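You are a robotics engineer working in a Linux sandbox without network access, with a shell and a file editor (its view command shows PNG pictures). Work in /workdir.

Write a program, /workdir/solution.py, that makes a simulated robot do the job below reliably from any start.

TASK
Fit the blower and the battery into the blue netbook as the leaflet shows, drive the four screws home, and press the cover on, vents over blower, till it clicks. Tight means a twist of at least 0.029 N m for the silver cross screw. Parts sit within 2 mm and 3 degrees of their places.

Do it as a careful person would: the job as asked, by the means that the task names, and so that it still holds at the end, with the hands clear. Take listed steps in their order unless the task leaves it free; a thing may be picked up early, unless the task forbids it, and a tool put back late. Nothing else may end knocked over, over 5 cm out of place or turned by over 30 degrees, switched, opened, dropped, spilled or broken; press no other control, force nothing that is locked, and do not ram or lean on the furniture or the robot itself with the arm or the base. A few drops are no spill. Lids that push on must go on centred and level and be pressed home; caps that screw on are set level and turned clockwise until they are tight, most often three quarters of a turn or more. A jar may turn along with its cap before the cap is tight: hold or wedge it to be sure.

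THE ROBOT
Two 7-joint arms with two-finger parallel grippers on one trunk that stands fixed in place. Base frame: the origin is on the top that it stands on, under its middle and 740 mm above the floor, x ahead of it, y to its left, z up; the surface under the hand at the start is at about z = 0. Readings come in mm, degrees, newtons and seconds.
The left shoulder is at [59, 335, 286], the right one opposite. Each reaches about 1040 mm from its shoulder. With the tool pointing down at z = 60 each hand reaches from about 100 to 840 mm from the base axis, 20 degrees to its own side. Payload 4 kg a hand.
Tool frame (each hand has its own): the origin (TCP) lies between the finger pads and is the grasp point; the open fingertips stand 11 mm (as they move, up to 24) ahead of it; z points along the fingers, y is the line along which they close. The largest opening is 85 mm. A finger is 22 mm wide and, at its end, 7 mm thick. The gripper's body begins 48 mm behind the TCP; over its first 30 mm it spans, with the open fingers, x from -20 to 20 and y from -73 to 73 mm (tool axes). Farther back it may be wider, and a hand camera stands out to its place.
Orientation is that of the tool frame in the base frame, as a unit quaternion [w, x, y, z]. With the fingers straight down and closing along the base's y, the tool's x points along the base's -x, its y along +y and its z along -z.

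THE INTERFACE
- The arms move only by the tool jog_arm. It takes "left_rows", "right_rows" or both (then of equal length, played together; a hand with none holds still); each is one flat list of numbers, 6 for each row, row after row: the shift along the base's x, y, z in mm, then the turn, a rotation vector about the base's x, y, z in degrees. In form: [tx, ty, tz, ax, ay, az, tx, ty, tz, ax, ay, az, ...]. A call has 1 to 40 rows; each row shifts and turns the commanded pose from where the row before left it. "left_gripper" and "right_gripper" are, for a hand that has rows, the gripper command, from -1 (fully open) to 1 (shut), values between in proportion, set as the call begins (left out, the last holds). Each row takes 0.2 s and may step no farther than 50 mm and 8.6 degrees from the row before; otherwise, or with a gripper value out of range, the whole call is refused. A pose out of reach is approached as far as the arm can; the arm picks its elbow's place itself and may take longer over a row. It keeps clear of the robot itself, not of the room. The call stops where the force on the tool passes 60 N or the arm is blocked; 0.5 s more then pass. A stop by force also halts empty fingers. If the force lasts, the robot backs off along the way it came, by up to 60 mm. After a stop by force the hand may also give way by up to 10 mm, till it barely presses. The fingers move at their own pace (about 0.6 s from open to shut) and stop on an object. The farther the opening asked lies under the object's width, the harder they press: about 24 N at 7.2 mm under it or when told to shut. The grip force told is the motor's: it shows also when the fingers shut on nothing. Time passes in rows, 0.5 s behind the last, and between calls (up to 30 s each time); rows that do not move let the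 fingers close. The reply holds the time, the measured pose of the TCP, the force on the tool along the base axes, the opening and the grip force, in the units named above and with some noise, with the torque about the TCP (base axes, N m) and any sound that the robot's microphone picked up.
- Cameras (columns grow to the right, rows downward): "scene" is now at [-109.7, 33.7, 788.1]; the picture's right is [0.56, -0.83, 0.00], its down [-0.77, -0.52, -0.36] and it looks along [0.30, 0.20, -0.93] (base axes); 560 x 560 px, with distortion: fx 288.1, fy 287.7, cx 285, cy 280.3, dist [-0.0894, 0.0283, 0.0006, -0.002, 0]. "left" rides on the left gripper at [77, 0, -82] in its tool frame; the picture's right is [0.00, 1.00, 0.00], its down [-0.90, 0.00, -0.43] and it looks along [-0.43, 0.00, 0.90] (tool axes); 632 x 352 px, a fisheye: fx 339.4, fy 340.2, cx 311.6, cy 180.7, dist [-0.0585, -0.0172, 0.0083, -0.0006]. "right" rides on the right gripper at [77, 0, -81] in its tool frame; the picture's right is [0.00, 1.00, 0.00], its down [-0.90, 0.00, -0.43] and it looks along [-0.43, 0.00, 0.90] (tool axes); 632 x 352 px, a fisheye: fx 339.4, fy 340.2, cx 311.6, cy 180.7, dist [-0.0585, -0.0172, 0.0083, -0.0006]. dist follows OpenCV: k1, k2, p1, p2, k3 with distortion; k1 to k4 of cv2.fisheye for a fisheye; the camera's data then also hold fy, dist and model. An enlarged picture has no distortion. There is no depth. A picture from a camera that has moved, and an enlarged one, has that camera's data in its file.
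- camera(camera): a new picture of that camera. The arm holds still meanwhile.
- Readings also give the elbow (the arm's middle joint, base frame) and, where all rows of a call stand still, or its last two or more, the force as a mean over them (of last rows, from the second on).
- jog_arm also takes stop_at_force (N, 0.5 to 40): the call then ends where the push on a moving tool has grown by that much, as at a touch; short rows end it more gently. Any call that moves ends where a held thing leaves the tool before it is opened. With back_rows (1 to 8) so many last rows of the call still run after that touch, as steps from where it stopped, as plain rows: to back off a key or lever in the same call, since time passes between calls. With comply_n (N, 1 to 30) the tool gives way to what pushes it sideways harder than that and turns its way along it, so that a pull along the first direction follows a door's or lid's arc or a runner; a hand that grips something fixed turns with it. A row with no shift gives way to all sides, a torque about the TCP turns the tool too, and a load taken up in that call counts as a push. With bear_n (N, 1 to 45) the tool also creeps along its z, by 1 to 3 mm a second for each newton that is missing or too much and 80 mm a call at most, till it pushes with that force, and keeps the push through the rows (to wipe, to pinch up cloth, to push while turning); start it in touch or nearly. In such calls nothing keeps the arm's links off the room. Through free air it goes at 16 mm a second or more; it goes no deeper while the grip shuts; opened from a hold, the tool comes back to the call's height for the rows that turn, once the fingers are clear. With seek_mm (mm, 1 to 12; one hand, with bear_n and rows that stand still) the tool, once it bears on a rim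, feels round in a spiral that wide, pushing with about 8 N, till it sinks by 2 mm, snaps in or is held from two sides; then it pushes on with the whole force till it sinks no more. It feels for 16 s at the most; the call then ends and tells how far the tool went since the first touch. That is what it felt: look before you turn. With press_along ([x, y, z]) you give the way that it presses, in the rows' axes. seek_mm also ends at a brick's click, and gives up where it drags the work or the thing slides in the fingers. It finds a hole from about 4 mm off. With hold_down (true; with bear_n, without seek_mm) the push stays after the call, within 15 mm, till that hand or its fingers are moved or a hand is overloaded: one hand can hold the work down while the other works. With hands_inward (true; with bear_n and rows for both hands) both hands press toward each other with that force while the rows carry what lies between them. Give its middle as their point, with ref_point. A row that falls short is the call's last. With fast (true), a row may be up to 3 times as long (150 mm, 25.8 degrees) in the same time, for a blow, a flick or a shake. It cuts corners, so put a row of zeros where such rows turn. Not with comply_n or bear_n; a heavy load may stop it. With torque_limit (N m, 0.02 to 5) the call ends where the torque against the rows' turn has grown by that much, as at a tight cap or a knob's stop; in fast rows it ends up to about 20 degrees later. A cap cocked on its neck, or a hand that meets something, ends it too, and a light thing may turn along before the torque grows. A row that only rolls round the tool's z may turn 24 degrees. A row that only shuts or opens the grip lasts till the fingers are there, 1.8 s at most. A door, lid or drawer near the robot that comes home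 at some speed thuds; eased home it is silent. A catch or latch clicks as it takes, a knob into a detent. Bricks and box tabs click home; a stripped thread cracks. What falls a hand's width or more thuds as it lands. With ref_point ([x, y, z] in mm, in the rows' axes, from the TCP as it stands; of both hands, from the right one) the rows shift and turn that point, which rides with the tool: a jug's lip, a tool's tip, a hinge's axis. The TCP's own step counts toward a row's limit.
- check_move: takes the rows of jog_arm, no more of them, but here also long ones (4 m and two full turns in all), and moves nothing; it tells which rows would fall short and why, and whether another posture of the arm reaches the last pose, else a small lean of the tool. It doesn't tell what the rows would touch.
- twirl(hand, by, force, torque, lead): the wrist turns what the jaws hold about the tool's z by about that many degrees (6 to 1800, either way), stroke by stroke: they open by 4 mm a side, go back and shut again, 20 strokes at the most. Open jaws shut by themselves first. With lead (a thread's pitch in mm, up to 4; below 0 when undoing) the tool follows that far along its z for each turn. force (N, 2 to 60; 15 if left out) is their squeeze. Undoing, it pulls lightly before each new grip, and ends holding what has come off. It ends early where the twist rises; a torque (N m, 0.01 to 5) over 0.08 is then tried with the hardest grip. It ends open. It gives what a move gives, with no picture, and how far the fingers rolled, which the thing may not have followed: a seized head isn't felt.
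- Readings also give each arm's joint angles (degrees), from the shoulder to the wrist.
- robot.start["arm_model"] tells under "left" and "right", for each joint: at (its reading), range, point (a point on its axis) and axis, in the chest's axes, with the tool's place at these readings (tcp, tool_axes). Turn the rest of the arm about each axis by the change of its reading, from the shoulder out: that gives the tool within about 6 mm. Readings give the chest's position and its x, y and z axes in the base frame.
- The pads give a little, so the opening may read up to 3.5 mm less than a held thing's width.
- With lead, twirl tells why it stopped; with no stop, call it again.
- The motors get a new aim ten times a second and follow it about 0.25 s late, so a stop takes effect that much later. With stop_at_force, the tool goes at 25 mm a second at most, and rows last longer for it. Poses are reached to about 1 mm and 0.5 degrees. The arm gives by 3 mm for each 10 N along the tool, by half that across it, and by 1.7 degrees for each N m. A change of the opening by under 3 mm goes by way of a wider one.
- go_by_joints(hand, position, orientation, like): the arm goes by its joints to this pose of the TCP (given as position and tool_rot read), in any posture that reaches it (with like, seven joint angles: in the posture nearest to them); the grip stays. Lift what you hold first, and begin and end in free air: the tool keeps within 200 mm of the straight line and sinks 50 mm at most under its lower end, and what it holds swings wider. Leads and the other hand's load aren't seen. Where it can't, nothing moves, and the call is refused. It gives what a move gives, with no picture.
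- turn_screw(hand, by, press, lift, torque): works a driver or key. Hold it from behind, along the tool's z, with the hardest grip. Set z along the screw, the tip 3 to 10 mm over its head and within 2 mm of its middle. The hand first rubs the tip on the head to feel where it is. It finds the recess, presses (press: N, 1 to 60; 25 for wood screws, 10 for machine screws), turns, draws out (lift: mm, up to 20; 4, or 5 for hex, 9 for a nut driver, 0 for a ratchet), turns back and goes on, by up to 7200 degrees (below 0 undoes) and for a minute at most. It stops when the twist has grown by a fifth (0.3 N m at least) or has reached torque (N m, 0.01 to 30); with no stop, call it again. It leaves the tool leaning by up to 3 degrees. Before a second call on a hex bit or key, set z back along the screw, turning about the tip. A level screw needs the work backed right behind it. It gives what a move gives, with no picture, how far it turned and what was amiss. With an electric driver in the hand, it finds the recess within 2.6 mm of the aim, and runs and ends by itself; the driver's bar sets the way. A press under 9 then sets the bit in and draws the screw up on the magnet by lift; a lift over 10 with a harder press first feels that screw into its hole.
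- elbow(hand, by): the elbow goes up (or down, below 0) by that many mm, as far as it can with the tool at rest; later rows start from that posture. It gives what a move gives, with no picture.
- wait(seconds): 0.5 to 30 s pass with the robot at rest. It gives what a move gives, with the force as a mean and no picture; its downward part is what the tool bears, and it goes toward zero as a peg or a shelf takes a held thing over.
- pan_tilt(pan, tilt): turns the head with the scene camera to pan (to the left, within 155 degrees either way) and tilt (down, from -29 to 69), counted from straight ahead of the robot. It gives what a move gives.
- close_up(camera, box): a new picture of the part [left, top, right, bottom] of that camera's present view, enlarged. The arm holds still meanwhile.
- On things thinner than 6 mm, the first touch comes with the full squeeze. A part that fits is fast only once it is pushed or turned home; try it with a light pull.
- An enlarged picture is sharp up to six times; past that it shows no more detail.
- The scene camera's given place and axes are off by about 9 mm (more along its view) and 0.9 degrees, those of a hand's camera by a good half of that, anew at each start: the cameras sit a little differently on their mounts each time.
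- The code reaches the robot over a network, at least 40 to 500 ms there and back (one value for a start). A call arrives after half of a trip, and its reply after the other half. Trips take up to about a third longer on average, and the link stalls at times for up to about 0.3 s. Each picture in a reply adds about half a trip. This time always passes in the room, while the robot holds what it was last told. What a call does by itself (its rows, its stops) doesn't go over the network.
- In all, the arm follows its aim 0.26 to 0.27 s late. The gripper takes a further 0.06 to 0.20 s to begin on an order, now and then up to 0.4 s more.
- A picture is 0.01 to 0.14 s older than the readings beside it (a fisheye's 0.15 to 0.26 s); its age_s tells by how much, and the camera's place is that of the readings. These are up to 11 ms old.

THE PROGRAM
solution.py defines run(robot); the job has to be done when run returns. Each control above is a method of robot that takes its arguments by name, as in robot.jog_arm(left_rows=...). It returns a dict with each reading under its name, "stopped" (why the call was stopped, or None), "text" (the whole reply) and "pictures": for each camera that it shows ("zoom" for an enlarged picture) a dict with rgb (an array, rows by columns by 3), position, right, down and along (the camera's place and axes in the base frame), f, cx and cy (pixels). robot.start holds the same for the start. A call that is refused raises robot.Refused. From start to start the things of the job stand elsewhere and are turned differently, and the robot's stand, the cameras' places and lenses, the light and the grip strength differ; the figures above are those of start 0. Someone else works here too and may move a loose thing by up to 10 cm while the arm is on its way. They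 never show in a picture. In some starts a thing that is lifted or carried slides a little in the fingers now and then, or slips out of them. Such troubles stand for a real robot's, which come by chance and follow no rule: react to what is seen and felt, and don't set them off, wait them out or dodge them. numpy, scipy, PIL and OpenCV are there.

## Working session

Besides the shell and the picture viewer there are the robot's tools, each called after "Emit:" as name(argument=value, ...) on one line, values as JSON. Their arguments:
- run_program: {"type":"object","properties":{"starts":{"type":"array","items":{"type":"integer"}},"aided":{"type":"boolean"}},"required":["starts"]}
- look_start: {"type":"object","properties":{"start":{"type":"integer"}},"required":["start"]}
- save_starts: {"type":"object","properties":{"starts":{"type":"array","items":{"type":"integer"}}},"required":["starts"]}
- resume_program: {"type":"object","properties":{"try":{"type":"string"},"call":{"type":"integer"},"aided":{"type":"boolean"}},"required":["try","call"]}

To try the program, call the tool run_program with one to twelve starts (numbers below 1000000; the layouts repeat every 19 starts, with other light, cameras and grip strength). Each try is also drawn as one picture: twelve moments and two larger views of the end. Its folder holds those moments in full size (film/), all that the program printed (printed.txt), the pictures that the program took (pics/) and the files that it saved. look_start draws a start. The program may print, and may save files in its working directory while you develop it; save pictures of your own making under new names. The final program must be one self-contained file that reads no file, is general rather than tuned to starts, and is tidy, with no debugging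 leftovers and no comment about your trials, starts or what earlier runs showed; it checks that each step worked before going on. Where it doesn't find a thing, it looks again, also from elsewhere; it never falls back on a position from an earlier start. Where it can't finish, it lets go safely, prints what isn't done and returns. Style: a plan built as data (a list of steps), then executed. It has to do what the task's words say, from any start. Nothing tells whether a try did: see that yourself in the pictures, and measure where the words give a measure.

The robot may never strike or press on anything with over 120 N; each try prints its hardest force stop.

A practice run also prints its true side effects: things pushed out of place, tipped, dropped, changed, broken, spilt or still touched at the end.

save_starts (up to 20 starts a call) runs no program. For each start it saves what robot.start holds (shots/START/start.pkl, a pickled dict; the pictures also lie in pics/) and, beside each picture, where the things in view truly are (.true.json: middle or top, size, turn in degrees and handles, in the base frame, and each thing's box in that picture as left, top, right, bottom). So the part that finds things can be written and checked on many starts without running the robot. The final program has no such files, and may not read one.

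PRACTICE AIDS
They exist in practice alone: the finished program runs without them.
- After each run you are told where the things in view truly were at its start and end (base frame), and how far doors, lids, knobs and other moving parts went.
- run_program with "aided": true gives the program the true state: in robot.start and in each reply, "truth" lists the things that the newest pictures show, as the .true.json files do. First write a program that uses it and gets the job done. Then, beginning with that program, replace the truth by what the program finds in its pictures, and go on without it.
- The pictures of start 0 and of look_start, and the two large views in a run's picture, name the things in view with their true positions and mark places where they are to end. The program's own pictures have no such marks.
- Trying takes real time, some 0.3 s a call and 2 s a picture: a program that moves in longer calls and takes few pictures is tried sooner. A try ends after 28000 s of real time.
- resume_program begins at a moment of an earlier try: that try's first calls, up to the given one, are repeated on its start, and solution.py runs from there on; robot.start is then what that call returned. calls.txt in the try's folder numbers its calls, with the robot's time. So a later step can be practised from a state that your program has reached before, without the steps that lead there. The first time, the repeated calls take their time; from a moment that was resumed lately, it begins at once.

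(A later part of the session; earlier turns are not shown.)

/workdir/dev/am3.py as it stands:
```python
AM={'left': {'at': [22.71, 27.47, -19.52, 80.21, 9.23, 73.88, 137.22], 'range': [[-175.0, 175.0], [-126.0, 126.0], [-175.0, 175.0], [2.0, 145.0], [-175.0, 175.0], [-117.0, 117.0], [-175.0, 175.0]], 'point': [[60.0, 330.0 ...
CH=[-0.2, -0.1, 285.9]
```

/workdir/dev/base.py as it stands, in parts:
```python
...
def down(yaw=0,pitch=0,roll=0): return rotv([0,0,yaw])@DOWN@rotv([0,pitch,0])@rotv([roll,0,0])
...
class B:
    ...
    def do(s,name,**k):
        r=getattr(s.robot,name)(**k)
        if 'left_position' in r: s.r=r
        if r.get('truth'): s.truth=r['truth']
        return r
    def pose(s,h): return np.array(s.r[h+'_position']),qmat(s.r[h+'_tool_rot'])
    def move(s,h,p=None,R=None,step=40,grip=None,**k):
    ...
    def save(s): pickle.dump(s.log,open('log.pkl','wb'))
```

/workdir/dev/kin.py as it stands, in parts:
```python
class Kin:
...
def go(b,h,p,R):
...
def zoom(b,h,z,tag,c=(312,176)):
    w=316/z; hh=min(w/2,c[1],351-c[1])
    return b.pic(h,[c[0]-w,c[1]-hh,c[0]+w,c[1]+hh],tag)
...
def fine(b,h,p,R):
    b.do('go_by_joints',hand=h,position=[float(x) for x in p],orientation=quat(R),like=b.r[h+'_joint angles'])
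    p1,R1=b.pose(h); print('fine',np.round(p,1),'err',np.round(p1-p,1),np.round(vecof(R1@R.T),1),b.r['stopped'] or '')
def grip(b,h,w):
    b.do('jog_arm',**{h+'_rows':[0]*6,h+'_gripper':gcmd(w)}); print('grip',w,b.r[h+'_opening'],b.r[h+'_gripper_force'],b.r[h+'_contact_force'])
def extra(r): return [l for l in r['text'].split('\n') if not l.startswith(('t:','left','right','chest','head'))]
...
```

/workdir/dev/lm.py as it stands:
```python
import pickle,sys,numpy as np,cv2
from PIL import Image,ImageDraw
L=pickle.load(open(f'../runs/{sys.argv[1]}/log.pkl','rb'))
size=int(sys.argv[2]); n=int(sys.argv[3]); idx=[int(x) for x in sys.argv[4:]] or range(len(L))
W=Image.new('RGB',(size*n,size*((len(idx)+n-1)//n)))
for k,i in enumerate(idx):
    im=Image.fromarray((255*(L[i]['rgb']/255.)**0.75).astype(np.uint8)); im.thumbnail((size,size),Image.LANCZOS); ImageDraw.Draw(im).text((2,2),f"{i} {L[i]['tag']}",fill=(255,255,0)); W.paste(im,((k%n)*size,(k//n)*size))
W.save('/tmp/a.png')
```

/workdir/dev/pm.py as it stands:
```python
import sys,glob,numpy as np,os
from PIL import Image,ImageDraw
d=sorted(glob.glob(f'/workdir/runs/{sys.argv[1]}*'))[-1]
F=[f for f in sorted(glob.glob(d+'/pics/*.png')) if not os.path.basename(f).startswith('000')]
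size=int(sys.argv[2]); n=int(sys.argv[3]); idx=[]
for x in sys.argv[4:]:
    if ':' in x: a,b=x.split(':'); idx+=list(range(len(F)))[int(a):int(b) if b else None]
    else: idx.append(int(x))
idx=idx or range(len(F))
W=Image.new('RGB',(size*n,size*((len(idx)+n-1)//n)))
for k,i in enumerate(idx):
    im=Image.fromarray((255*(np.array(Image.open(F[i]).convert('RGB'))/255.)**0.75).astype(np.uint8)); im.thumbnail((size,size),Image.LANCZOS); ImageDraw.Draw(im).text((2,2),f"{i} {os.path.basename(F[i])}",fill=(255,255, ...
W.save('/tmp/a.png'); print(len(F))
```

```bash
cd /workdir; cat runs/013_start3/printed.txt | cut -c1-200 | head -95; cd dev; python3 lm.py 013_start3 500 4 0 1 2 3 4 5
```

```text
go left [402. 415. 319.] err [ 0.2 -0.1  0.3] [-0.  -0.  -0.2] q [  10.   26.   33.   79.   -4.  102. -157.] dq 0.9 dt 15.6 
go left [381. 445. 319.] err [ 1.7 -4.7 -0.1] [-0.   0.1 -0.7] q [-11.  19.  31.  88. -22.  97. 153.] dq 3.4 dt 16.6 
go left [288. 463. 304.] err [-0.  -0.3  0. ] [ 0.1 -0.1 -0.1] q [   4.   -7.   30.  113.    4.   73. -124.] dq 5.0 dt 15.0 
go left [315. 340. 139.] err [ 0.3 -0.1 -0.3] [-0.1  0.1 -0.1] q [  29.   31.   43.  115.  -16.   67. -156.] dq 0.4 dt 2.8 
go left [263. 307. 137.] err [-0.2  0.4  0.4] [ 0.  -0.2  0.2] q [ -29.    6.  -53.  143. -153.  -35. -107.] dq 5.3 dt 8.1 
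go left [493. 490. 139.] err [-0.4 -0.6 -0.7] [ 0.1  0.1 -0. ] q [ -32.   52.  -34.   70. -152.  -91.   -3.] dq 1.4 dt 6.3 
go left [407. 509. 129.] err [132.2  68.5 -23.4] [24.6  6.5 67.8] q [-37.  21.   5. 125. -40.  31. -84.] dq 92.2 dt 4.7 stopped (left hand): the force on the tool passed its limit at 60 N (the reading
go left [350 450 300] err [-0.3 -0.2  0.4] [-0.1 -0.1 -0.2] q [ -36.    3.  -14.  106.    1.   72. -158.] dq 1.2 dt 8.1 
go right [ 300 -150  230] err [ 0.  -0.2 -0.2] [ 0.1 -0.1  0.1] q [ -85.  -13. -107.  116.  -15.   61. -135.] dq 0.7 dt 14.5 
go right [ 309. -354.  174.] err [-0.1  0.3  0.4] [ 0.3 -0.  -0. ] q [-133.   -9. -117.  130.  -11.   47.  -47.] dq 5.0 dt 5.5 
grip 62 62.2 0.1 [-0.1, -0.5, -0.4]
move right [ 309.3 -354.5   43.7] err [-0.1 -0.7 -2.1] [ 0.16  0.03 -0.04] q [-162.9, -31.3, -142.2, 141.3, -56.0, 22.8, -0.8] 
fine [ 309.3 -354.5   23.7] err [-0.1 -0.  -0.1] [-0.1  0.1 -0. ] 
grip 0 49.1 43.2 [0.9, 0.3, -0.3]
move right [ 309.3 -354.5  193.7] err [-1.4 -0.5 -1.3] [-0.09  0.07  0.38] q [-114.7, -27.9, -80.2, 127.6, -31.5, 61.6, -18.6] 
go right [296. 135. 194.] err [ 0.1 -0.1 -0.5] [-0.1 -0.2 -0.2] q [-103.  -36. -152.   80.  -18.   68.  133.] dq 3.8 dt 8.6 
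move right [296.5 135.   58.7] err [-0.9  0.   0.8] [0.   0.34 0.34] q [-103.5, -47.1, -152.4, 88.6, -26.2, 51.0, 140.6] 
fine [296.5 135.   45.7] err [-1.5 -0.1  0. ] [0.1 0.3 0. ] 
touch [295.2, 135.1, 44.3] [-1.0, 0.6, 0.4] [0.01, 0.07, 0.0] ['stops so far: 1, the hardest at 60 N', 'stopped in row 5 (right hand): the force on the tool changed']
  T netbook blower [278.0, 135.0, 19.0] -90.0 11 [10.0, 28.0]
bear 10 [295.9, 135.6, 41.0] [-1.1, -0.8, 8.8] [-0.02, 0.43, 0.05] 49.1 ['stops so far: 1, the hardest at 60 N']
  T netbook blower [279.0, 136.0, 17.0] -90.0 7 [10.0, 25.0]
grip 58 57.7 0.1 [-0.4, 0.1, -0.1]
move right [296.5 135.  173.7] err [ 0.1 -2.2 -4.4] [-0.46 -0.46 -0.34] q [-99.3, -39.2, -145.2, 82.1, -22.5, 65.8, 136.9] 
  T netbook blower [279.0, 135.0, 14.0] -90.0 0 [10.0, 18.0]
go right [ 242. -161.  164.] err [-0.1  0.1  0.5] [0.  0.1 0.2] q [-114.   -6. -149.  132.   -5.   43.  146.] dq 7.7 dt 3.3 
grip 66 65.5 0.1 [0.4, 0.0, -0.4]
move right [ 241.8 -161.    53.5] err [-1.4 -0.6 -1.1] [-0.   -0.11 -0.29] q [-126.4, -25.6, -159.2, 142.0, -33.0, 16.3, 174.9] 
fine [ 241.8 -161.    33.5] err [-0.3 -0.1 -0. ] [-0.2 -0.1  0.1] 
grip 0 52.2 42.7 [1.9, 0.1, 1.0]
move right [ 241.8 -161.    93.5] err [ 1.3 -0.7  0.1] [0.23 0.11 0.05] q [-123.4, -17.5, -155.8, 138.8, -16.8, 26.1, 159.8] 
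move right [185.   50.   91.5] err [ 0.   0.2 -0.1] [-0.08 -0.08  0.16] q [-80.6, -36.7, -135.1, 111.8, -35.4, 46.2, 55.5] 
fine [185.   50.   49.5] err [-0.1 -0.1  0.2] [ 0.  -0.2  0.2] 
touch [184.8, 49.7, 32.1] [-0.3, -0.5, -1.8] [-0.02, 0.0, -0.02] ['stops so far: 1, the hardest at 60 N', 'stopped in row 21 (right hand): the force on the tool change']
bear 10 [184.6, 50.4, 31.6] [-0.6, -2.9, 10.9] [-0.23, 0.2, -0.38] 52.2 ['stops so far: 1, the hardest at 60 N']
grip 60 60.5 0.1 [1.8, 0.4, 0.4]
move right [185.   50.  111.5] err [-0.4  0.1 -4.4] [0.   0.   0.16] q [-77.8, -36.1, -130.8, 110.9, -35.8, 49.7, 56.1] 
  T flat netbook battery [191.0, 51.0, 15.0] -90.0 0 [10.0, 20.0]
  T battery rest [242.0, -161.0, 6.0] -2.0 0 [0.0, 12.0]
go right [100. -46. 133.] err [-0.1 -0.3 -0.1] [ 0.   0.3 -0.2] q [ -73.  -16. -144.  129.  -15.   39.  120.] dq 0.9 dt 4.4 
grip 20 20.6 0.2 [-0.2, -0.3, -0.5]
move right [100.  -46.   52.9] err [ 0.1 -0.2  0.1] [-0.11 -0.34  0.34] q [-83.9, -28.3, -155.6, 134.8, -30.6, 21.9, 134.7] 
fine [100.  -46.   32.9] err [ 0.1  0.3 -0.5] [ 0.  -0.3  0.3] 
grip 0 6.9 42.9 [0.7, 0.8, 0.1]
move right [100.  -46.  132.9] err [ 0.5 -1.4  0.2] [0.   0.34 0.34] q [-72.0, -16.4, -142.2, 129.1, -16.4, 39.1, 121.8] 
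go right [218. 110. 131.] err [ 0.2 -0.3 -0.5] [ 0.  -0.2 -0.1] q [ -97.  -34. -157.   97.  -16.   53.  127.] dq 3.2 dt 2.6 
move right [217.5 110.5  76. ] err [-0.7  0.3  0.1] [ 0.11  0.23 -0.11] q [-94.9, -40.2, -152.5, 99.7, -24.7, 46.3, 134.2] 
fine [217.5 110.5  54. ] err [ 0.3 -0.1 -0.3] [0.1 0.2 0. ] 
touch [217.6, 110.6, 46.5] [-0.3, -0.7, -0.8] [-0.02, -0.01, 0.04] ['stops so far: 1, the hardest at 60 N', 'stopped in row 18 (right hand): the force on the tool change']
grip 16 15.9 0.0 [-0.4, 0.3, -1.5]
move right [217.5 110.5 151. ] err [-1.2  0.5  1.6] [ 0.23 -0.23  0.  ] q [-90.1, -34.1, -145.6, 95.2, -22.0, 57.3, 131.8] 
   S [([217.0, 110.0, 21.0], 0)]
no ik right [  78. -205.  133.]
no ik right [ 206. -261.  133.]
go right [ 300 -300  300] err [-0.3  0.1  0.2] [-0.1  0.   0. ] q [-100.   15. -120.  114.   14.   74.  155.] dq 6.3 dt 3.5 
refused left [  10. -190.  133.] [ -62.  -45. -136.   84.  -33.   64. -157.] it found no way there; nothing moved
go left [350 450 300] err [-0.3 -0.2  0.2] [-0.1 -0.1 -0.2] q [ -36.    3.  -14.  106.    1.   72. -158.] dq 1.3 dt 1.2 
go right [ 322. -265.  216.] err [-0.1  0.1  0.2] [0.2 0.1 0.2] q [-100.  -10. -101.  122.  -12.   57. -115.] dq 5.2 dt 14.0 
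grip 45 44.9 0.0 [0.4, -0.1, -0.6]
move right [ 322. -265.  156.] err [ 0.2 -0.2  1.5] [-0.47  0.13 -0.25] q [-112.2, -20.2, -108.1, 128.4, -25.5, 48.1, -99.7] 
fine [ 322. -265.  126.] err [-0.1  0.2 -0.4] [-0.2 -0.1  0.1] 
grip 0 21.8 42.6 [-0.1, -0.4, -0.1]
move right [ 322. -265.  206.] err [ 0.8 -0.6  0.8] [-0.14 -0.21  0.1 ] q [-99.9, -13.5, -98.6, 123.0, -16.0, 55.9, -109.7] 
   S [([217.0, 110.0, 21.0], 0)]
go right [260   0 230] err [-0.1 -0.  -0.6] [ 0.1 -0.  -0.1] q [ -92.  -19. -137.  103.  -15.   64.  110.] dq 4.2 dt 12.3 
go right [218 110 190] err [ 0.1 -0.3 -0.3] [-0.1 -0.1  0.2] q [ -89.  -32. -142.   92.  -21.   64.  101.] dq 0.2 dt 1.6 
fine [217.5 110.5 153. ] err [ 0.5  0.4 -0.5] [-0.1 -0.1  0.2] 
   S [([217.0, 110.0, 21.0], 0), ([218.0, 111.0, 97.0], 0)]
turn 39 [217.4, 108.4, 146.5] [-0.002, 0.052, 0.999, 0.009] [-1.7, -2.0, 5.8] [-85.7, -36.2, -137.3, 96.5, -29.0, 57.9, 132.5] ['stops so far: 1, the hardest at 60 N', 'turned: 0.0', 'stopped: the bit
   S [([217.0, 110.0, 21.0], 0), ([217.0, 109.0, 88.0], 1)]
move right [217.4 108.4 186.5] err [-0.2  0.4 -3. ] [ 0.08 -0.58  0.11] q [-83.8, -33.4, -135.0, 93.7, -26.3, 62.6, 130.2] 
go right [218 -10 190] err [-0.1 -0.5 -0.2] [ 0.1 -0.  -0.3] q [ -92.  -18. -144.  112.  -13.   54.  104.] dq 5.0 dt 2.1 
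fine [217.5  -9.5 153. ] err [ 0.3 -0.3  0.3] [ 0.2 -0.1 -0.3] 
   S [([217.0, 110.0, 21.0], 0), ([217.0, -9.0, 92.0], 0)]
move right [217.8  -9.8 193.3] err [0.5 0.  0.5] [0. 0. 0.] q [-84.8, -19.2, -134.9, 111.6, -16.4, 55.6, 107.5] 
go right [175 -57 190] err [-0.4 -0.5  0. ] [ 0.1 -0.  -0.3] q [ -80.  -11. -137.  122.   -9.   51.   98.] dq 5.3 dt 1.4 
fine [174.5 -56.5 153. ] err [-0.2 -0.7 -0.6] [ 0.1 -0.  -0.3] 
   S [([217.0, 110.0, 21.0], 0), ([174.0, -57.0, 92.0], 0)]
move right [174.3 -57.2 192.4] err [ 0.3  0.6 -0.2] [0. 0. 0.] q [-77.5, -10.7, -134.5, 121.4, -9.8, 51.3, 98.5] 
go right [175 157 190] err [ 0.   0.2 -0.4] [ 0.1  0.1 -0. ] q [ -89.  -34. -153.   85.  -16.   65.   90.] dq 5.0 dt 2.5 
fine [174.5 157.5 153. ] err [0.2 0.3 0.1] [ 0.2 -0.1  0.1] 
   S [([217.0, 110.0, 21.0], 0), ([175.0, 158.0, 92.0], 0)]
move right [174.7 157.8 193.1] err [ 0.1 -1.  -0.6] [0. 0. 0.] q [-84.1, -35.4, -143.5, 84.8, -22.0, 66.9, 94.2] 
```

View /tmp/a.png

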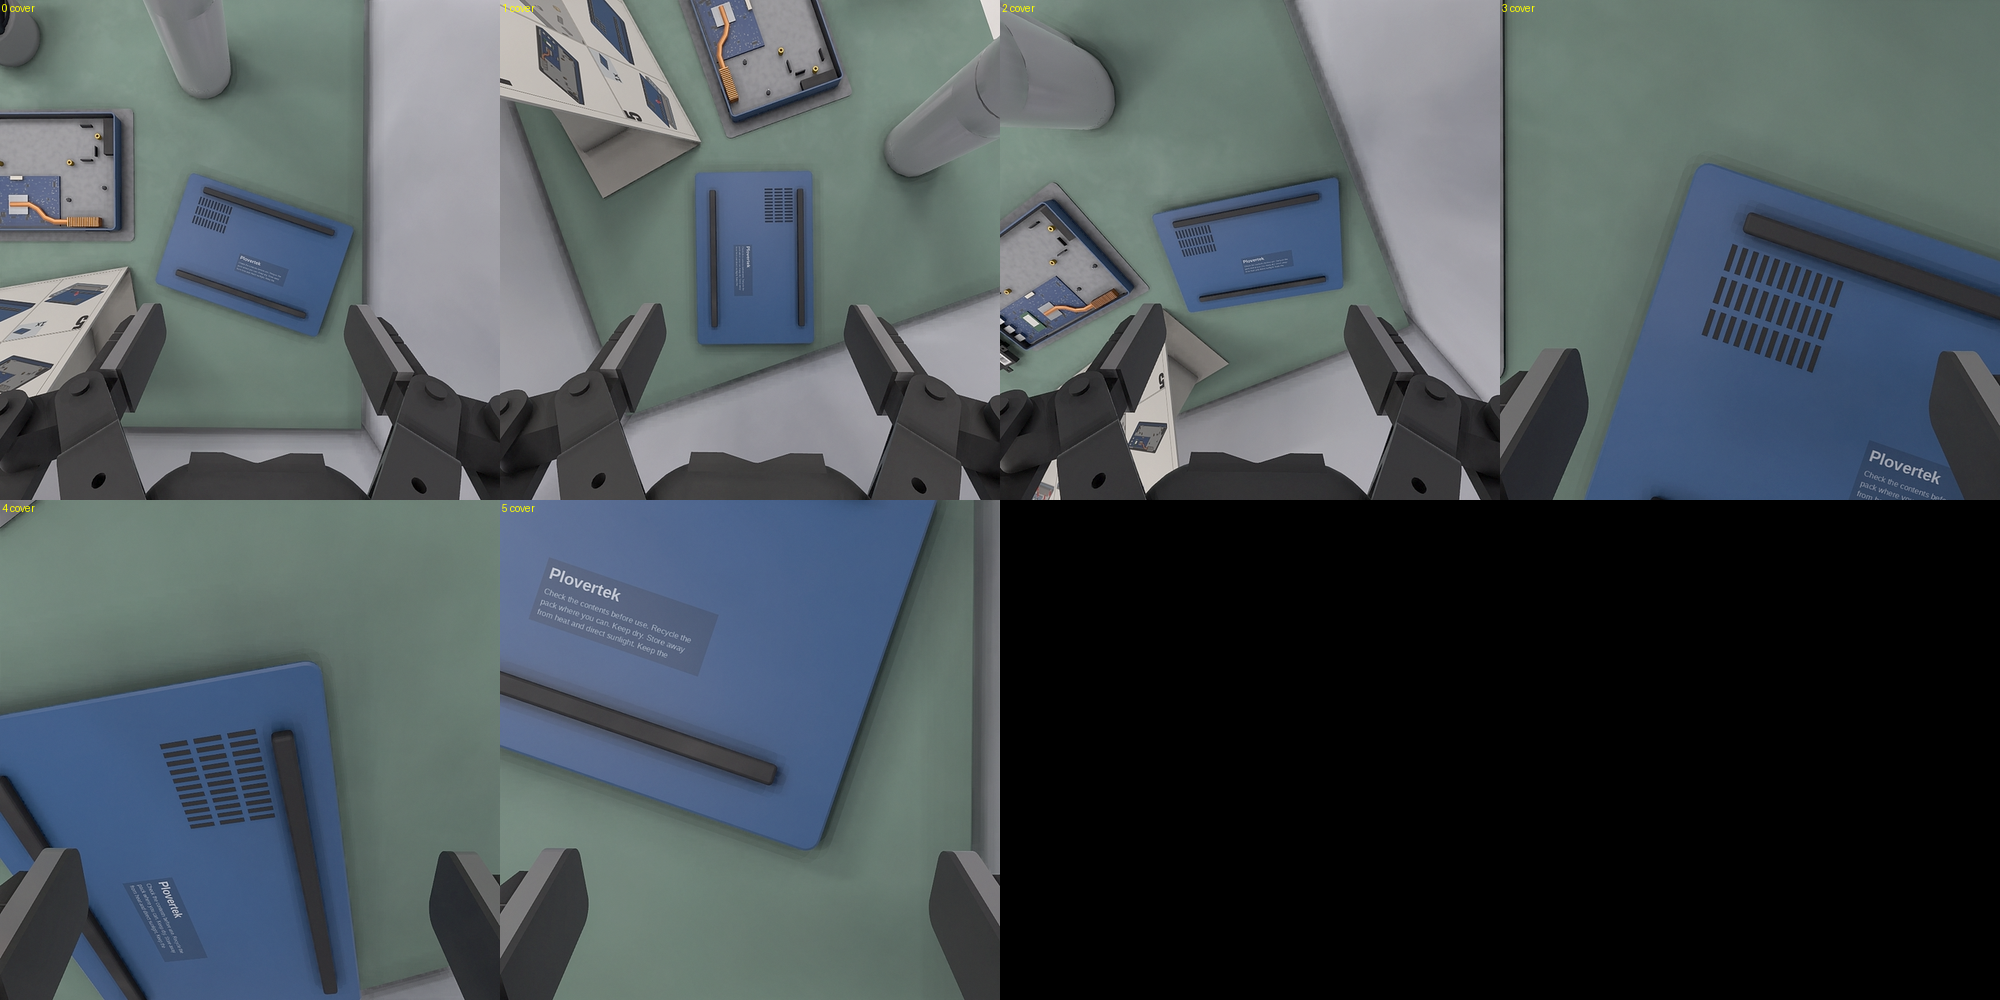

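```bash
cd /workdir/dev; python3 -c "
import pickle
L=pickle.load(open('../runs/013_start3/log.pkl','rb'))
print([(i,p['tag']) for i,p in enumerate(L)])"; python3 lm.py 013_start3 630 3 7 8 10 11 14 16
```

```text
[(0, 'cover'), (1, 'cover'), (2, 'cover'), (3, 'cover'), (4, 'cover'), (5, 'cover'), (6, 'cover'), (7, 'bear'), (8, 'after'), (9, 'after'), (10, 'held'), (11, 'hover'), (12, ''), (13, ''), (14, 'hover'), (15, ''), (16, 'turn'), (17, ''), (18, 'hover'), (19, ''), (20, 'hover'), (21, ''), (22, 'hover'), (23, '')]
```

View /tmp/a.png

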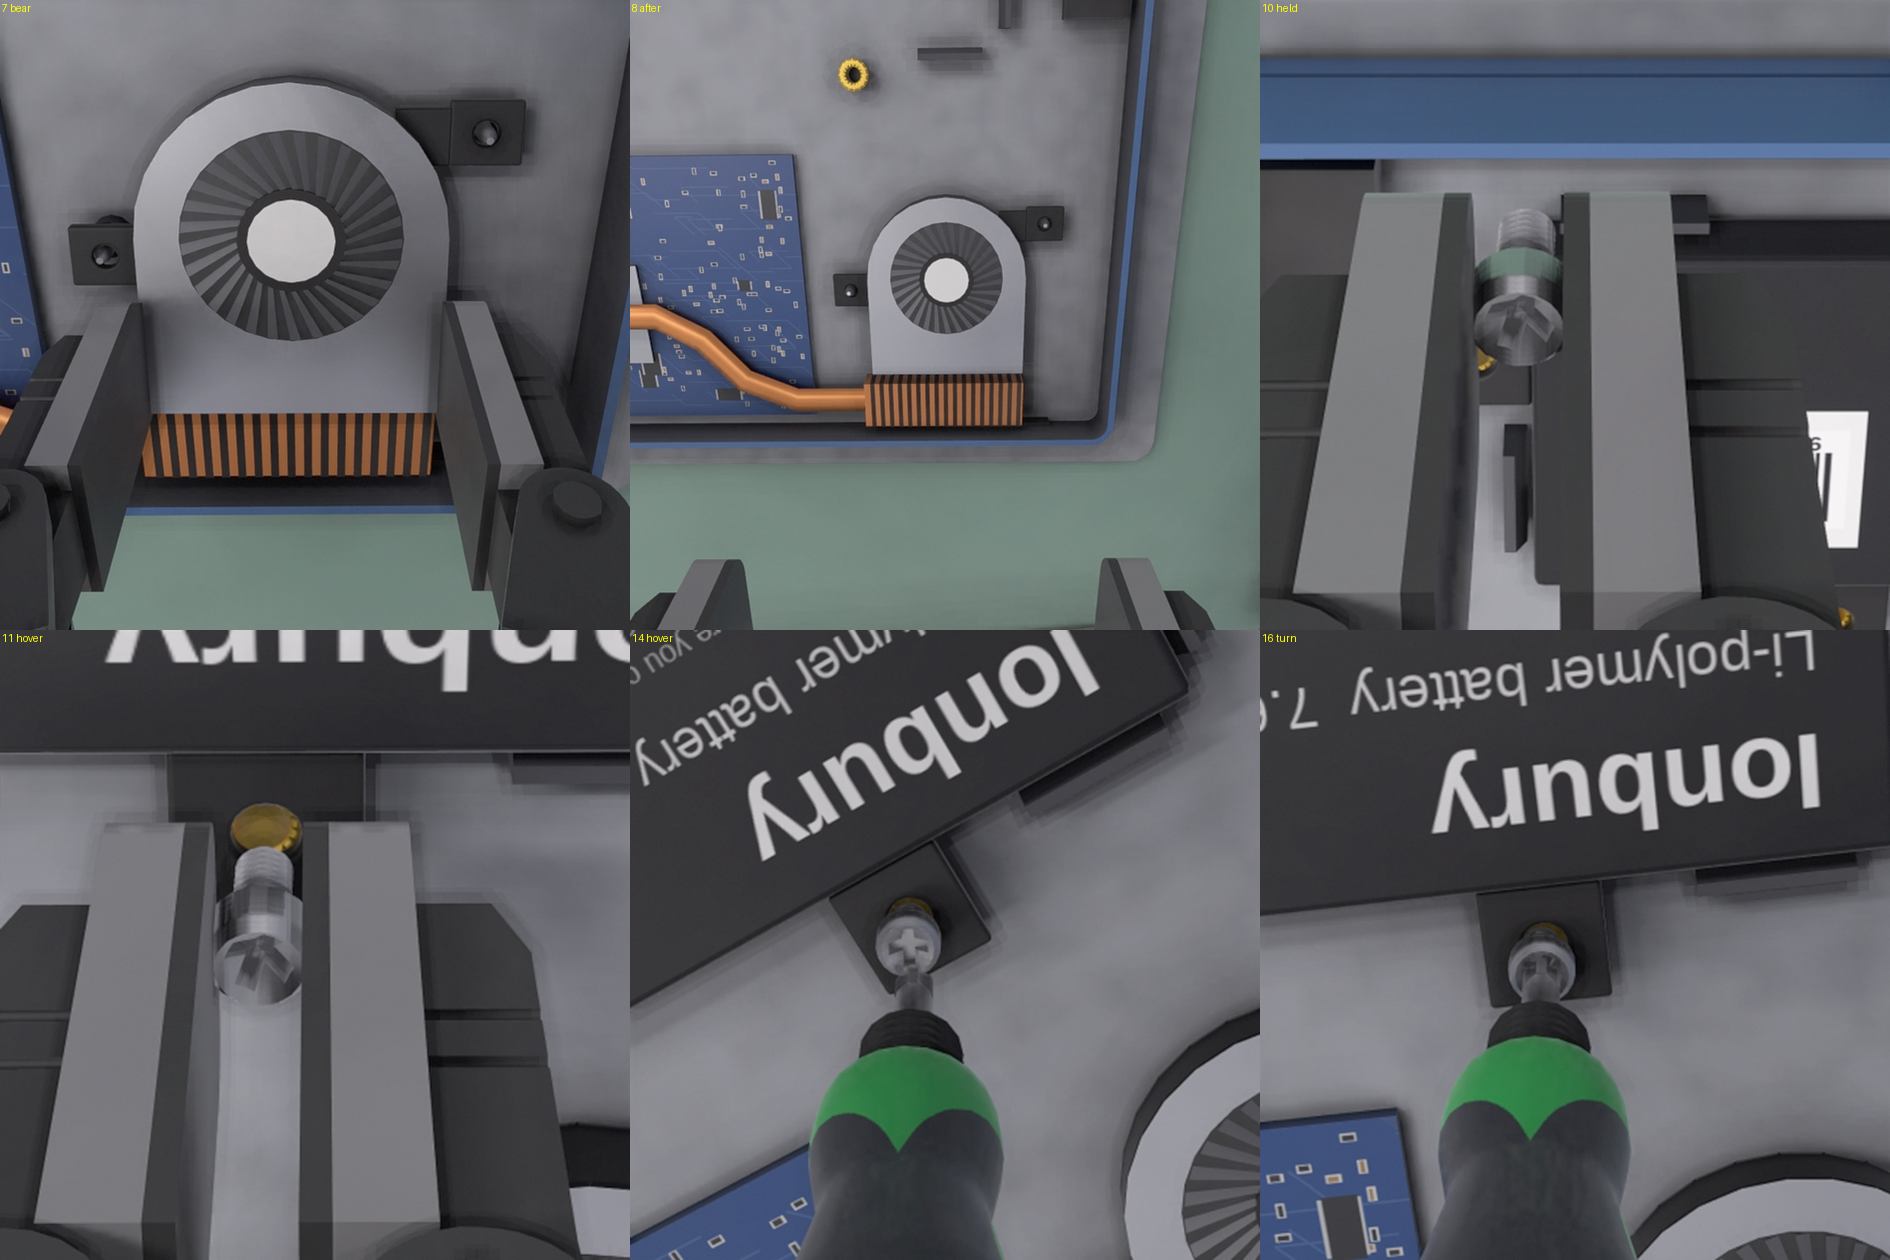

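```bash
cd /workdir/dev; sed -n 60,85p ../runs/013_start3/calls.txt; python3 pm.py 010 630 3 5:11
```

```text
60 170.6 s jog_arm
61 171.6 s go_by_joints
62 171.8 s close_up
63 176.1 s jog_arm
64 177.7 s jog_arm
65 178.9 s jog_arm
66 179.1 s close_up
67 182.4 s go_by_joints
68 183.6 s go_by_joints
69 197.6 s go_by_joints
70 199.0 s jog_arm
71 200.1 s jog_arm
72 201.3 s go_by_joints
73 203.1 s jog_arm
74 205.0 s jog_arm
75 205.2 s close_up
76 217.3 s go_by_joints
77 218.9 s go_by_joints
78 220.0 s go_by_joints
79 220.1 s close_up
80 220.4 s close_up
81 259.2 s turn_screw
82 259.4 s close_up
83 259.6 s close_up
84 260.6 s jog_arm
85 262.7 s go_by_joints
10
```

View /tmp/a.png

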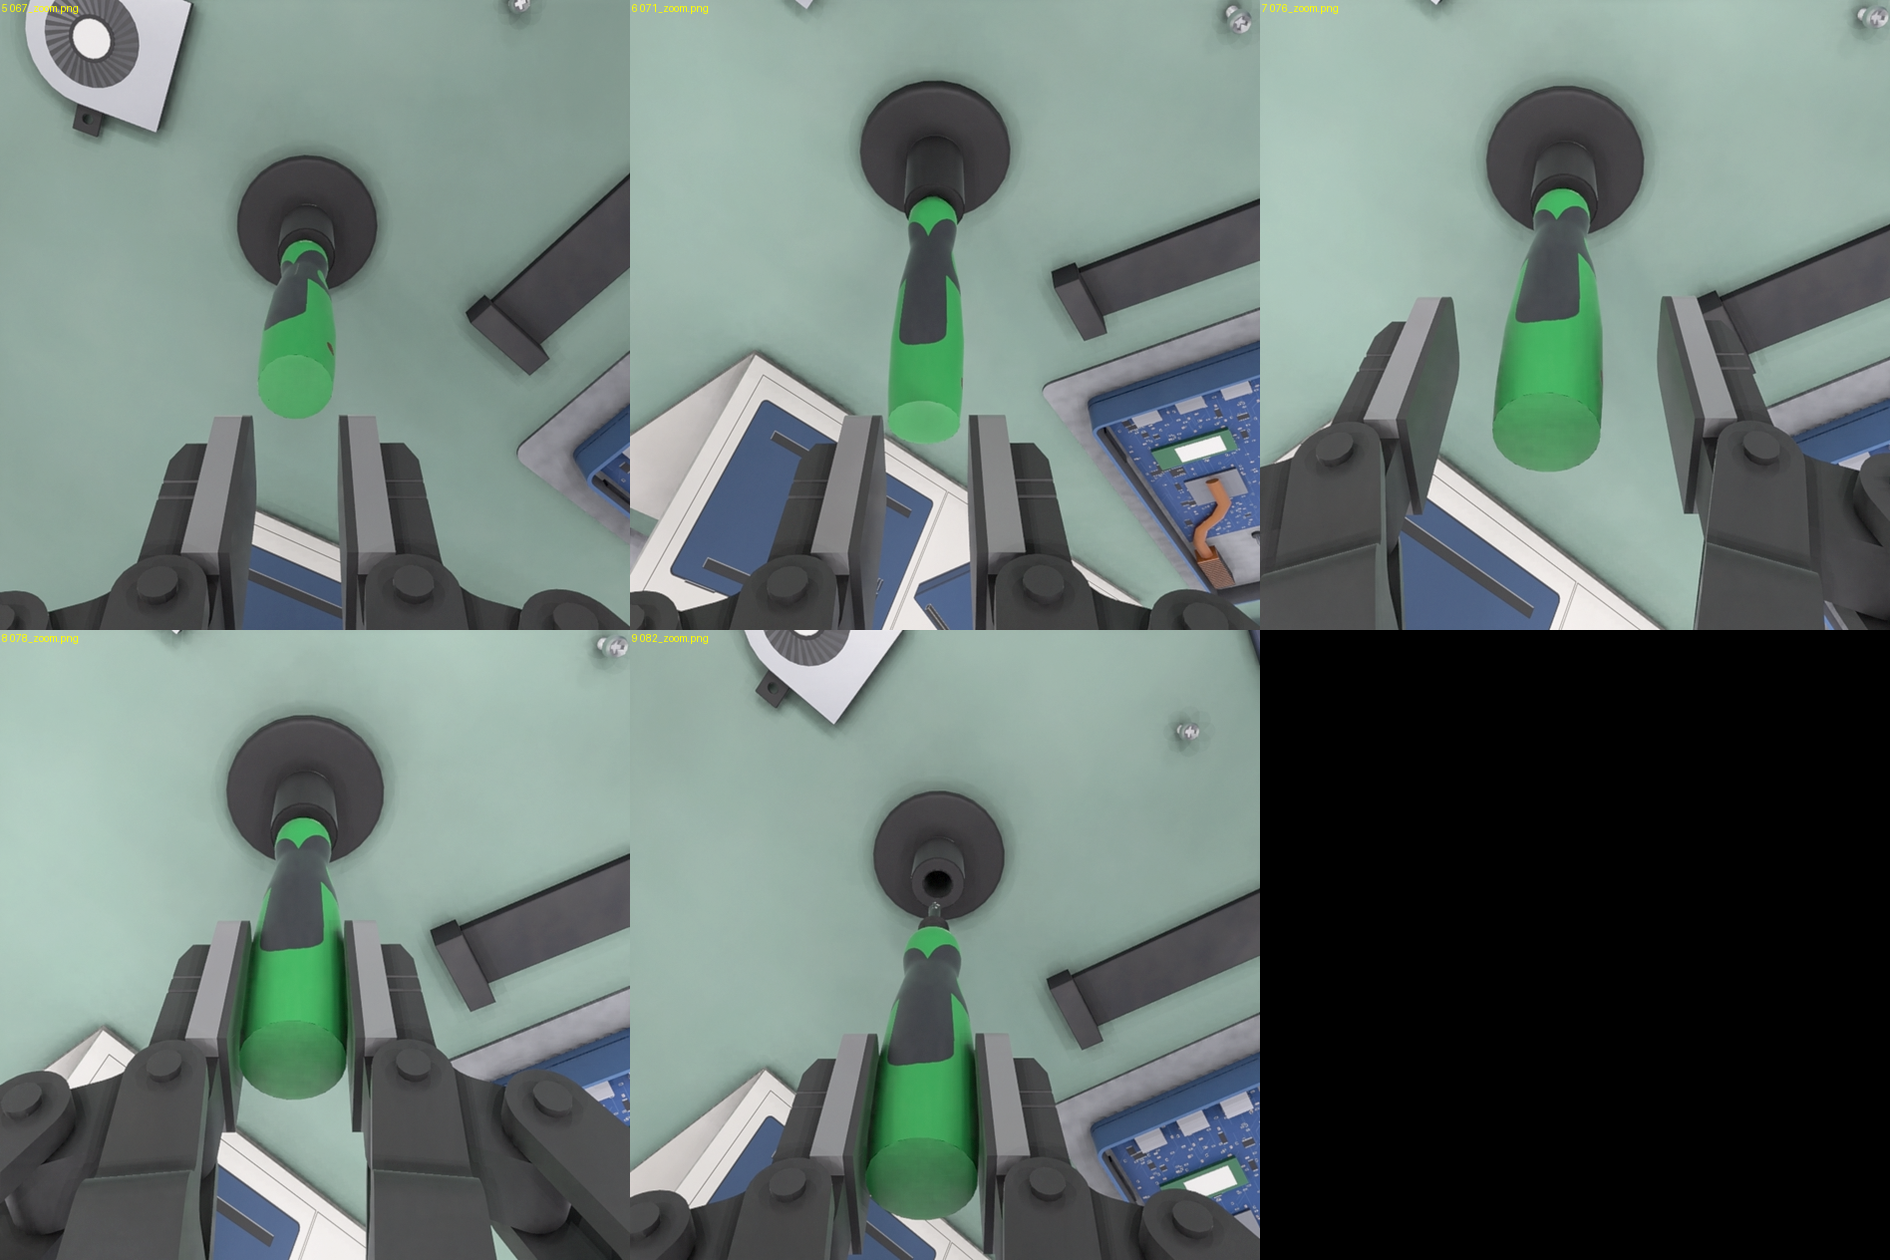

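```bash
cd /workdir/dev; cat > e10.py <<'EOF'
def run(robot):
    b=B(robot); b.K={h:Kin(AM[h],np.array(CH)) for h in('left','right')}
    def sc():
        zoom(b,h,6,'turn',(312,160)); print('   S',b.r[h+'_position'],[(t['centre'],t['yaw'],t['tilt']) for t in b.truth if 'cross screw' in t['name'] and t['centre'][1]>-60])
    h='right'
    D=np.array([322,-265,0.]); R=down(60); G=D+[0,0,112]
    b.move(h,G+[0,0,30],R); fine(b,h,G,R); grip(b,h,0)
    b.move(h,G+[0,0,80],R,step=15)
    R=down(-30)
    go(b,h,[260,0,230],R)
    H=[217.3,110.4]
    go(b,h,[H[0],H[1],190],R); fine(b,h,[H[0],H[1],106+33],R); sc()
    for i in range(4):
          t=b.r['t']
          r=b.do('turn_screw',hand=h,by=3600,press=10,lift=4,torque=0.06)
          print('turn',round(r['t']-t),r[h+'_position'],r[h+'_tool_rot'],r[h+'_contact_force'],r[h+'_joint angles'],extra(r),r['stopped'])
          sc()
          if r['stopped']:
            p,_=b.pose(h); b.move(h,p+[0,0,8]); fine(b,h,[H[0],H[1],p[2]+9],R); sc()
    b.save()
EOF
cat base.py kin.py am3.py e10.py > ../solution.py
```

```text
(no output)
```

Emit:
resume_program(try="013_start3", call=70, aided=true)

```text
start 3: the program ran to its end; ended at 355 s after 28 calls; force stops 1, the hardest at 60 N; side effects: nb driver is still touched; picture: runs/014_start3/film.png
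truly, at the start (base frame, mm): netbook blower middle [315.0, -371.0, 4.0], turned 19.0 degrees; flat netbook battery middle [242.0, -154.0, 17.0], turned -2.0 degrees; silver cross screw middle [78.0, -205.0, 6.0], turned -175.0 degrees; silver cross screw middle [100.0, -46.0, 6.0], turned 157.0 degrees; silver cross screw middle [206.0, -261.0, 6.0], turned 149.0 degrees; blue netbook cover middle [371.0, 415.0, 23.0], turned 71.0 degrees; leaflet middle [521.0, 10.0, 133.0], turned -80.0 degrees; green cross screwdriver middle [322.0, -265.0, 70.0], turned -113.0 degrees; screwdriver foot middle [322.0, -265.0, 20.0], turned -113.0 degrees; blue netbook middle [235.0, 50.0, 13.0], turned -90.0 degrees; leaflet middle [429.0, -650.0, 133.0], turned -90.0 degrees; screw rail middle [150.0, -285.0, 9.0], turned -90.0 degrees; new case fan middle [170.0, -450.0, 5.0], turned -90.0 degrees; mini computer lid middle [215.0, -620.0, 63.0], turned -90.0 degrees
truly, at the end (base frame, mm): netbook blower middle [277.0, 136.0, 14.0], turned -90.0 degrees; flat netbook battery middle [191.0, 51.0, 15.0], turned -90.0 degrees; silver cross screw middle [78.0, -205.0, 6.0], turned -175.0 degrees; silver cross screw middle [217.0, 111.0, 21.0], turned 43.0 degrees; silver cross screw middle [10.0, -190.0, 6.0], turned 178.0 degrees; silver cross screw middle [206.0, -261.0, 6.0], turned 149.0 degrees; blue netbook cover middle [371.0, 415.0, 23.0], turned 71.0 degrees; green cross screwdriver middle [217.0, 110.0, 97.0], turned 150.0 degrees; blue netbook middle [234.0, 51.0, 13.0], turned -90.0 degrees; battery rest middle [242.0, -161.0, 6.0], turned -2.0 degrees; leaflet middle [535.0, 21.0, 133.0], turned -85.0 degrees; screwdriver foot middle [322.0, -265.0, 20.0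], turned -113.0 degrees; screw rail middle [150.0, -285.0, 9.0], turned -90.0 degrees
manded pose is now the measured one
   S [225.1, 110.9, 136.7] [([217.0, 110.0, 21.0], 112.0, 0), ([225.0, 112.0, 95.0], 102.0, 1)]
move right [225.1 110.9 144.7] err [-1.6  0.4 -1.2] [-0.16 -0.02  0.32] q [-74.6, -46.9, -113.1, 96.1, -47.1, 68.1, 74.6] 
fine [217.3 110.4 145.7] err [ 0.  -0.3  0.7] [-0.1  0.1 -0.1] 
   S [217.3, 110.1, 146.4] [([217.0, 110.0, 21.0], 112.0, 0), ([217.0, 110.0, 104.0], 151.0, 0)]
turn 20 [220.5, 112.5, 139.9] [-0.017, 0.876, 0.483, 0.007] [0.6, 0.1, 0.1] [-74.7, -47.0, -113.3, 96.6, -48.3, 67.9, 31.9] ['the right forearm leant on something, up to 61 N', 'hardest press of base, trunk or arm so far: 69 N', 'stops so far: 2, the hardest at 60 N', 'turned: 0.0', 'stopped: the bit has found no recess'] the bit has found no recess
   S [220.5, 112.5, 139.9] [([217.0, 110.0, 21.0], 104.0, 0), ([220.0, 114.0, 98.0], 59.0, 2)]
move right [220.5 112.5 147.9] err [-0.3 -0.3 -0.3] [-0.2  -0.11  0.15] q [-74.4, -46.5, -112.7, 96.0, -47.5, 68.9, 31.4] 
fine [217.3 110.4 148.9] err [0.2 0.2 0.1] [ 0.1  0.2 -0.1] 
   S [217.5, 110.6, 149.0] [([217.0, 110.0, 21.0], 104.0, 0), ([217.0, 111.0, 107.0], 150.0, 0)]
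turn 63 [217.3, 110.1, 130.2] [-0.002, -0.064, 0.998, 0.002] [0.0, -1.3, 0.6] [-90.4, -36.2, -145.2, 96.8, -24.8, 54.7, 141.9] ['hardest press of base, trunk or arm so far: 69 N', 'stops so far: 2, the hardest at 60 N', 'turned: 0.0', 'stopped: the bit has found no recess'] the bit has found no recess
   S [217.3, 110.1, 130.2] [([217.0, 111.0, 21.0], 43.0, 0), ([217.0, 110.0, 88.0], -173.0, 0)]
move right [217.3 110.1 138.2] err [-0.2 -0.1 -0.3] [ 0.12 -0.11 -0.  ] q [-90.0, -35.5, -144.8, 96.4, -24.3, 55.7, 141.6] 
fine [217.3 110.4 139.2] err [0.  0.  0.2] [-0.1 -0.1  0.2] 
   S [217.3, 110.4, 139.4] [([217.0, 111.0, 21.0], 43.0, 0), ([217.0, 111.0, 97.0], 150.0, 0)]
turn 2 [217.2, 110.8, 130.3] [0.0, 0.257, 0.966, -0.001] [0.1, 0.6, 0.6] [-78.0, -44.3, -122.1, 95.9, -41.3, 63.8, 118.2] ['hardest press of base, trunk or arm so far: 69 N', 'stops so far: 2, the hardest at 60 N', 'turned: 0.0', 'stopped: the wrist has no room to roll'] the wrist has no room to roll
   S [217.2, 110.8, 130.3] [([217.0, 111.0, 21.0], 43.0, 0), ([217.0, 111.0, 88.0], 150.0, 0)]
move right [217.2 110.8 138.3] err [ 1.2 -0.2 -0.4] [0.   0.   0.14] q [-77.8, -43.8, -121.6, 95.4, -40.6, 64.7, 117.8] 
fine [217.3 110.4 139.3] err [ 0.  -0.3 -0.3] [-0.1  0.   0.3] 
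   S [217.3, 110.1, 139.0] [([217.0, 111.0, 21.0], 43.0, 0), ([217.0, 110.0, 97.0], 150.0, 0)]
```

```bash
cd /workdir/dev; head -12 ../runs/014_start3/printed.txt | cut -c1-700;  python3 lm.py 014_start3 480 4
```

```text
move right [ 322. -265.  142.] err [0.3 0.9 1.5] [-0.06  0.1  -0.25] q [-114.8, -22.0, -110.2, 130.0, -29.2, 46.0, -95.8] 
fine [ 322. -265.  112.] err [-0.2 -0.2  0. ] [-0.  -0.2 -0.3] 
grip 0 21.9 43.1 [0.1, 0.1, 0.7]
move right [ 322. -265.  192.] err [0.3 0.1 1.3] [-0.06  0.1   0.26] q [-103.7, -15.7, -101.0, 124.5, -19.1, 54.2, -105.9] 
go right [260   0 230] err [ 0.2  0.5 -0.3] [-0.1  0.  -0.1] q [ -92.  -19. -137.  103.  -15.   64.  110.] dq 2.7 dt 11.9 
go right [217. 110. 190.] err [-0.4 -0.2 -0.2] [-0.1  0.1 -0.2] q [ -89.  -32. -143.   92.  -21.   64.  101.] dq 0.8 dt 1.5 
fine [217.3 110.4 139. ] err [ 0.2  0.5 -0.2] [-0.1  0.   0.3] 
   S [217.5, 110.9, 138.8] [([217.0, 110.0, 21.0], 154.0, 0), ([217.0, 111.0, 97.0], 155.0, 0)]
turn 36 [225.1, 110.9, 136.7] [-0.006, 0.637, 0.771, 0.012] [0.1, 0.2, 0.6] [-75.0, -47.3, -113.6, 96.6, -47.8, 67.3, 75.0] ['the right forearm leant on something, up to 70 N', 'hardest press of base, trunk or arm so far: 69 N', 'stops so far: 2, the hardest at 60 N', 'stopped: the arm was blocked; the commanded pose is now the measured one', 'turned: 0.0'] the arm was blocked; the commanded pose is now the measured one
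   S [225.1, 110.9, 136.7] [([217.0, 110.0, 21.0], 112.0, 0), ([225.0, 112.0, 95.0], 102.0, 1)]
move right [225.1 110.9 144.7] err [-1.6  0.4 -1.2] [-0.16 -0.02  0.32] q [-74.6, -46.9, -113.1, 96.1, -47.1, 68.1, 74.6] 
fine [217.3 110.4 145.7] err [ 0.  -0.3  0.7] [-0.1  0.1 -0.1] 
```

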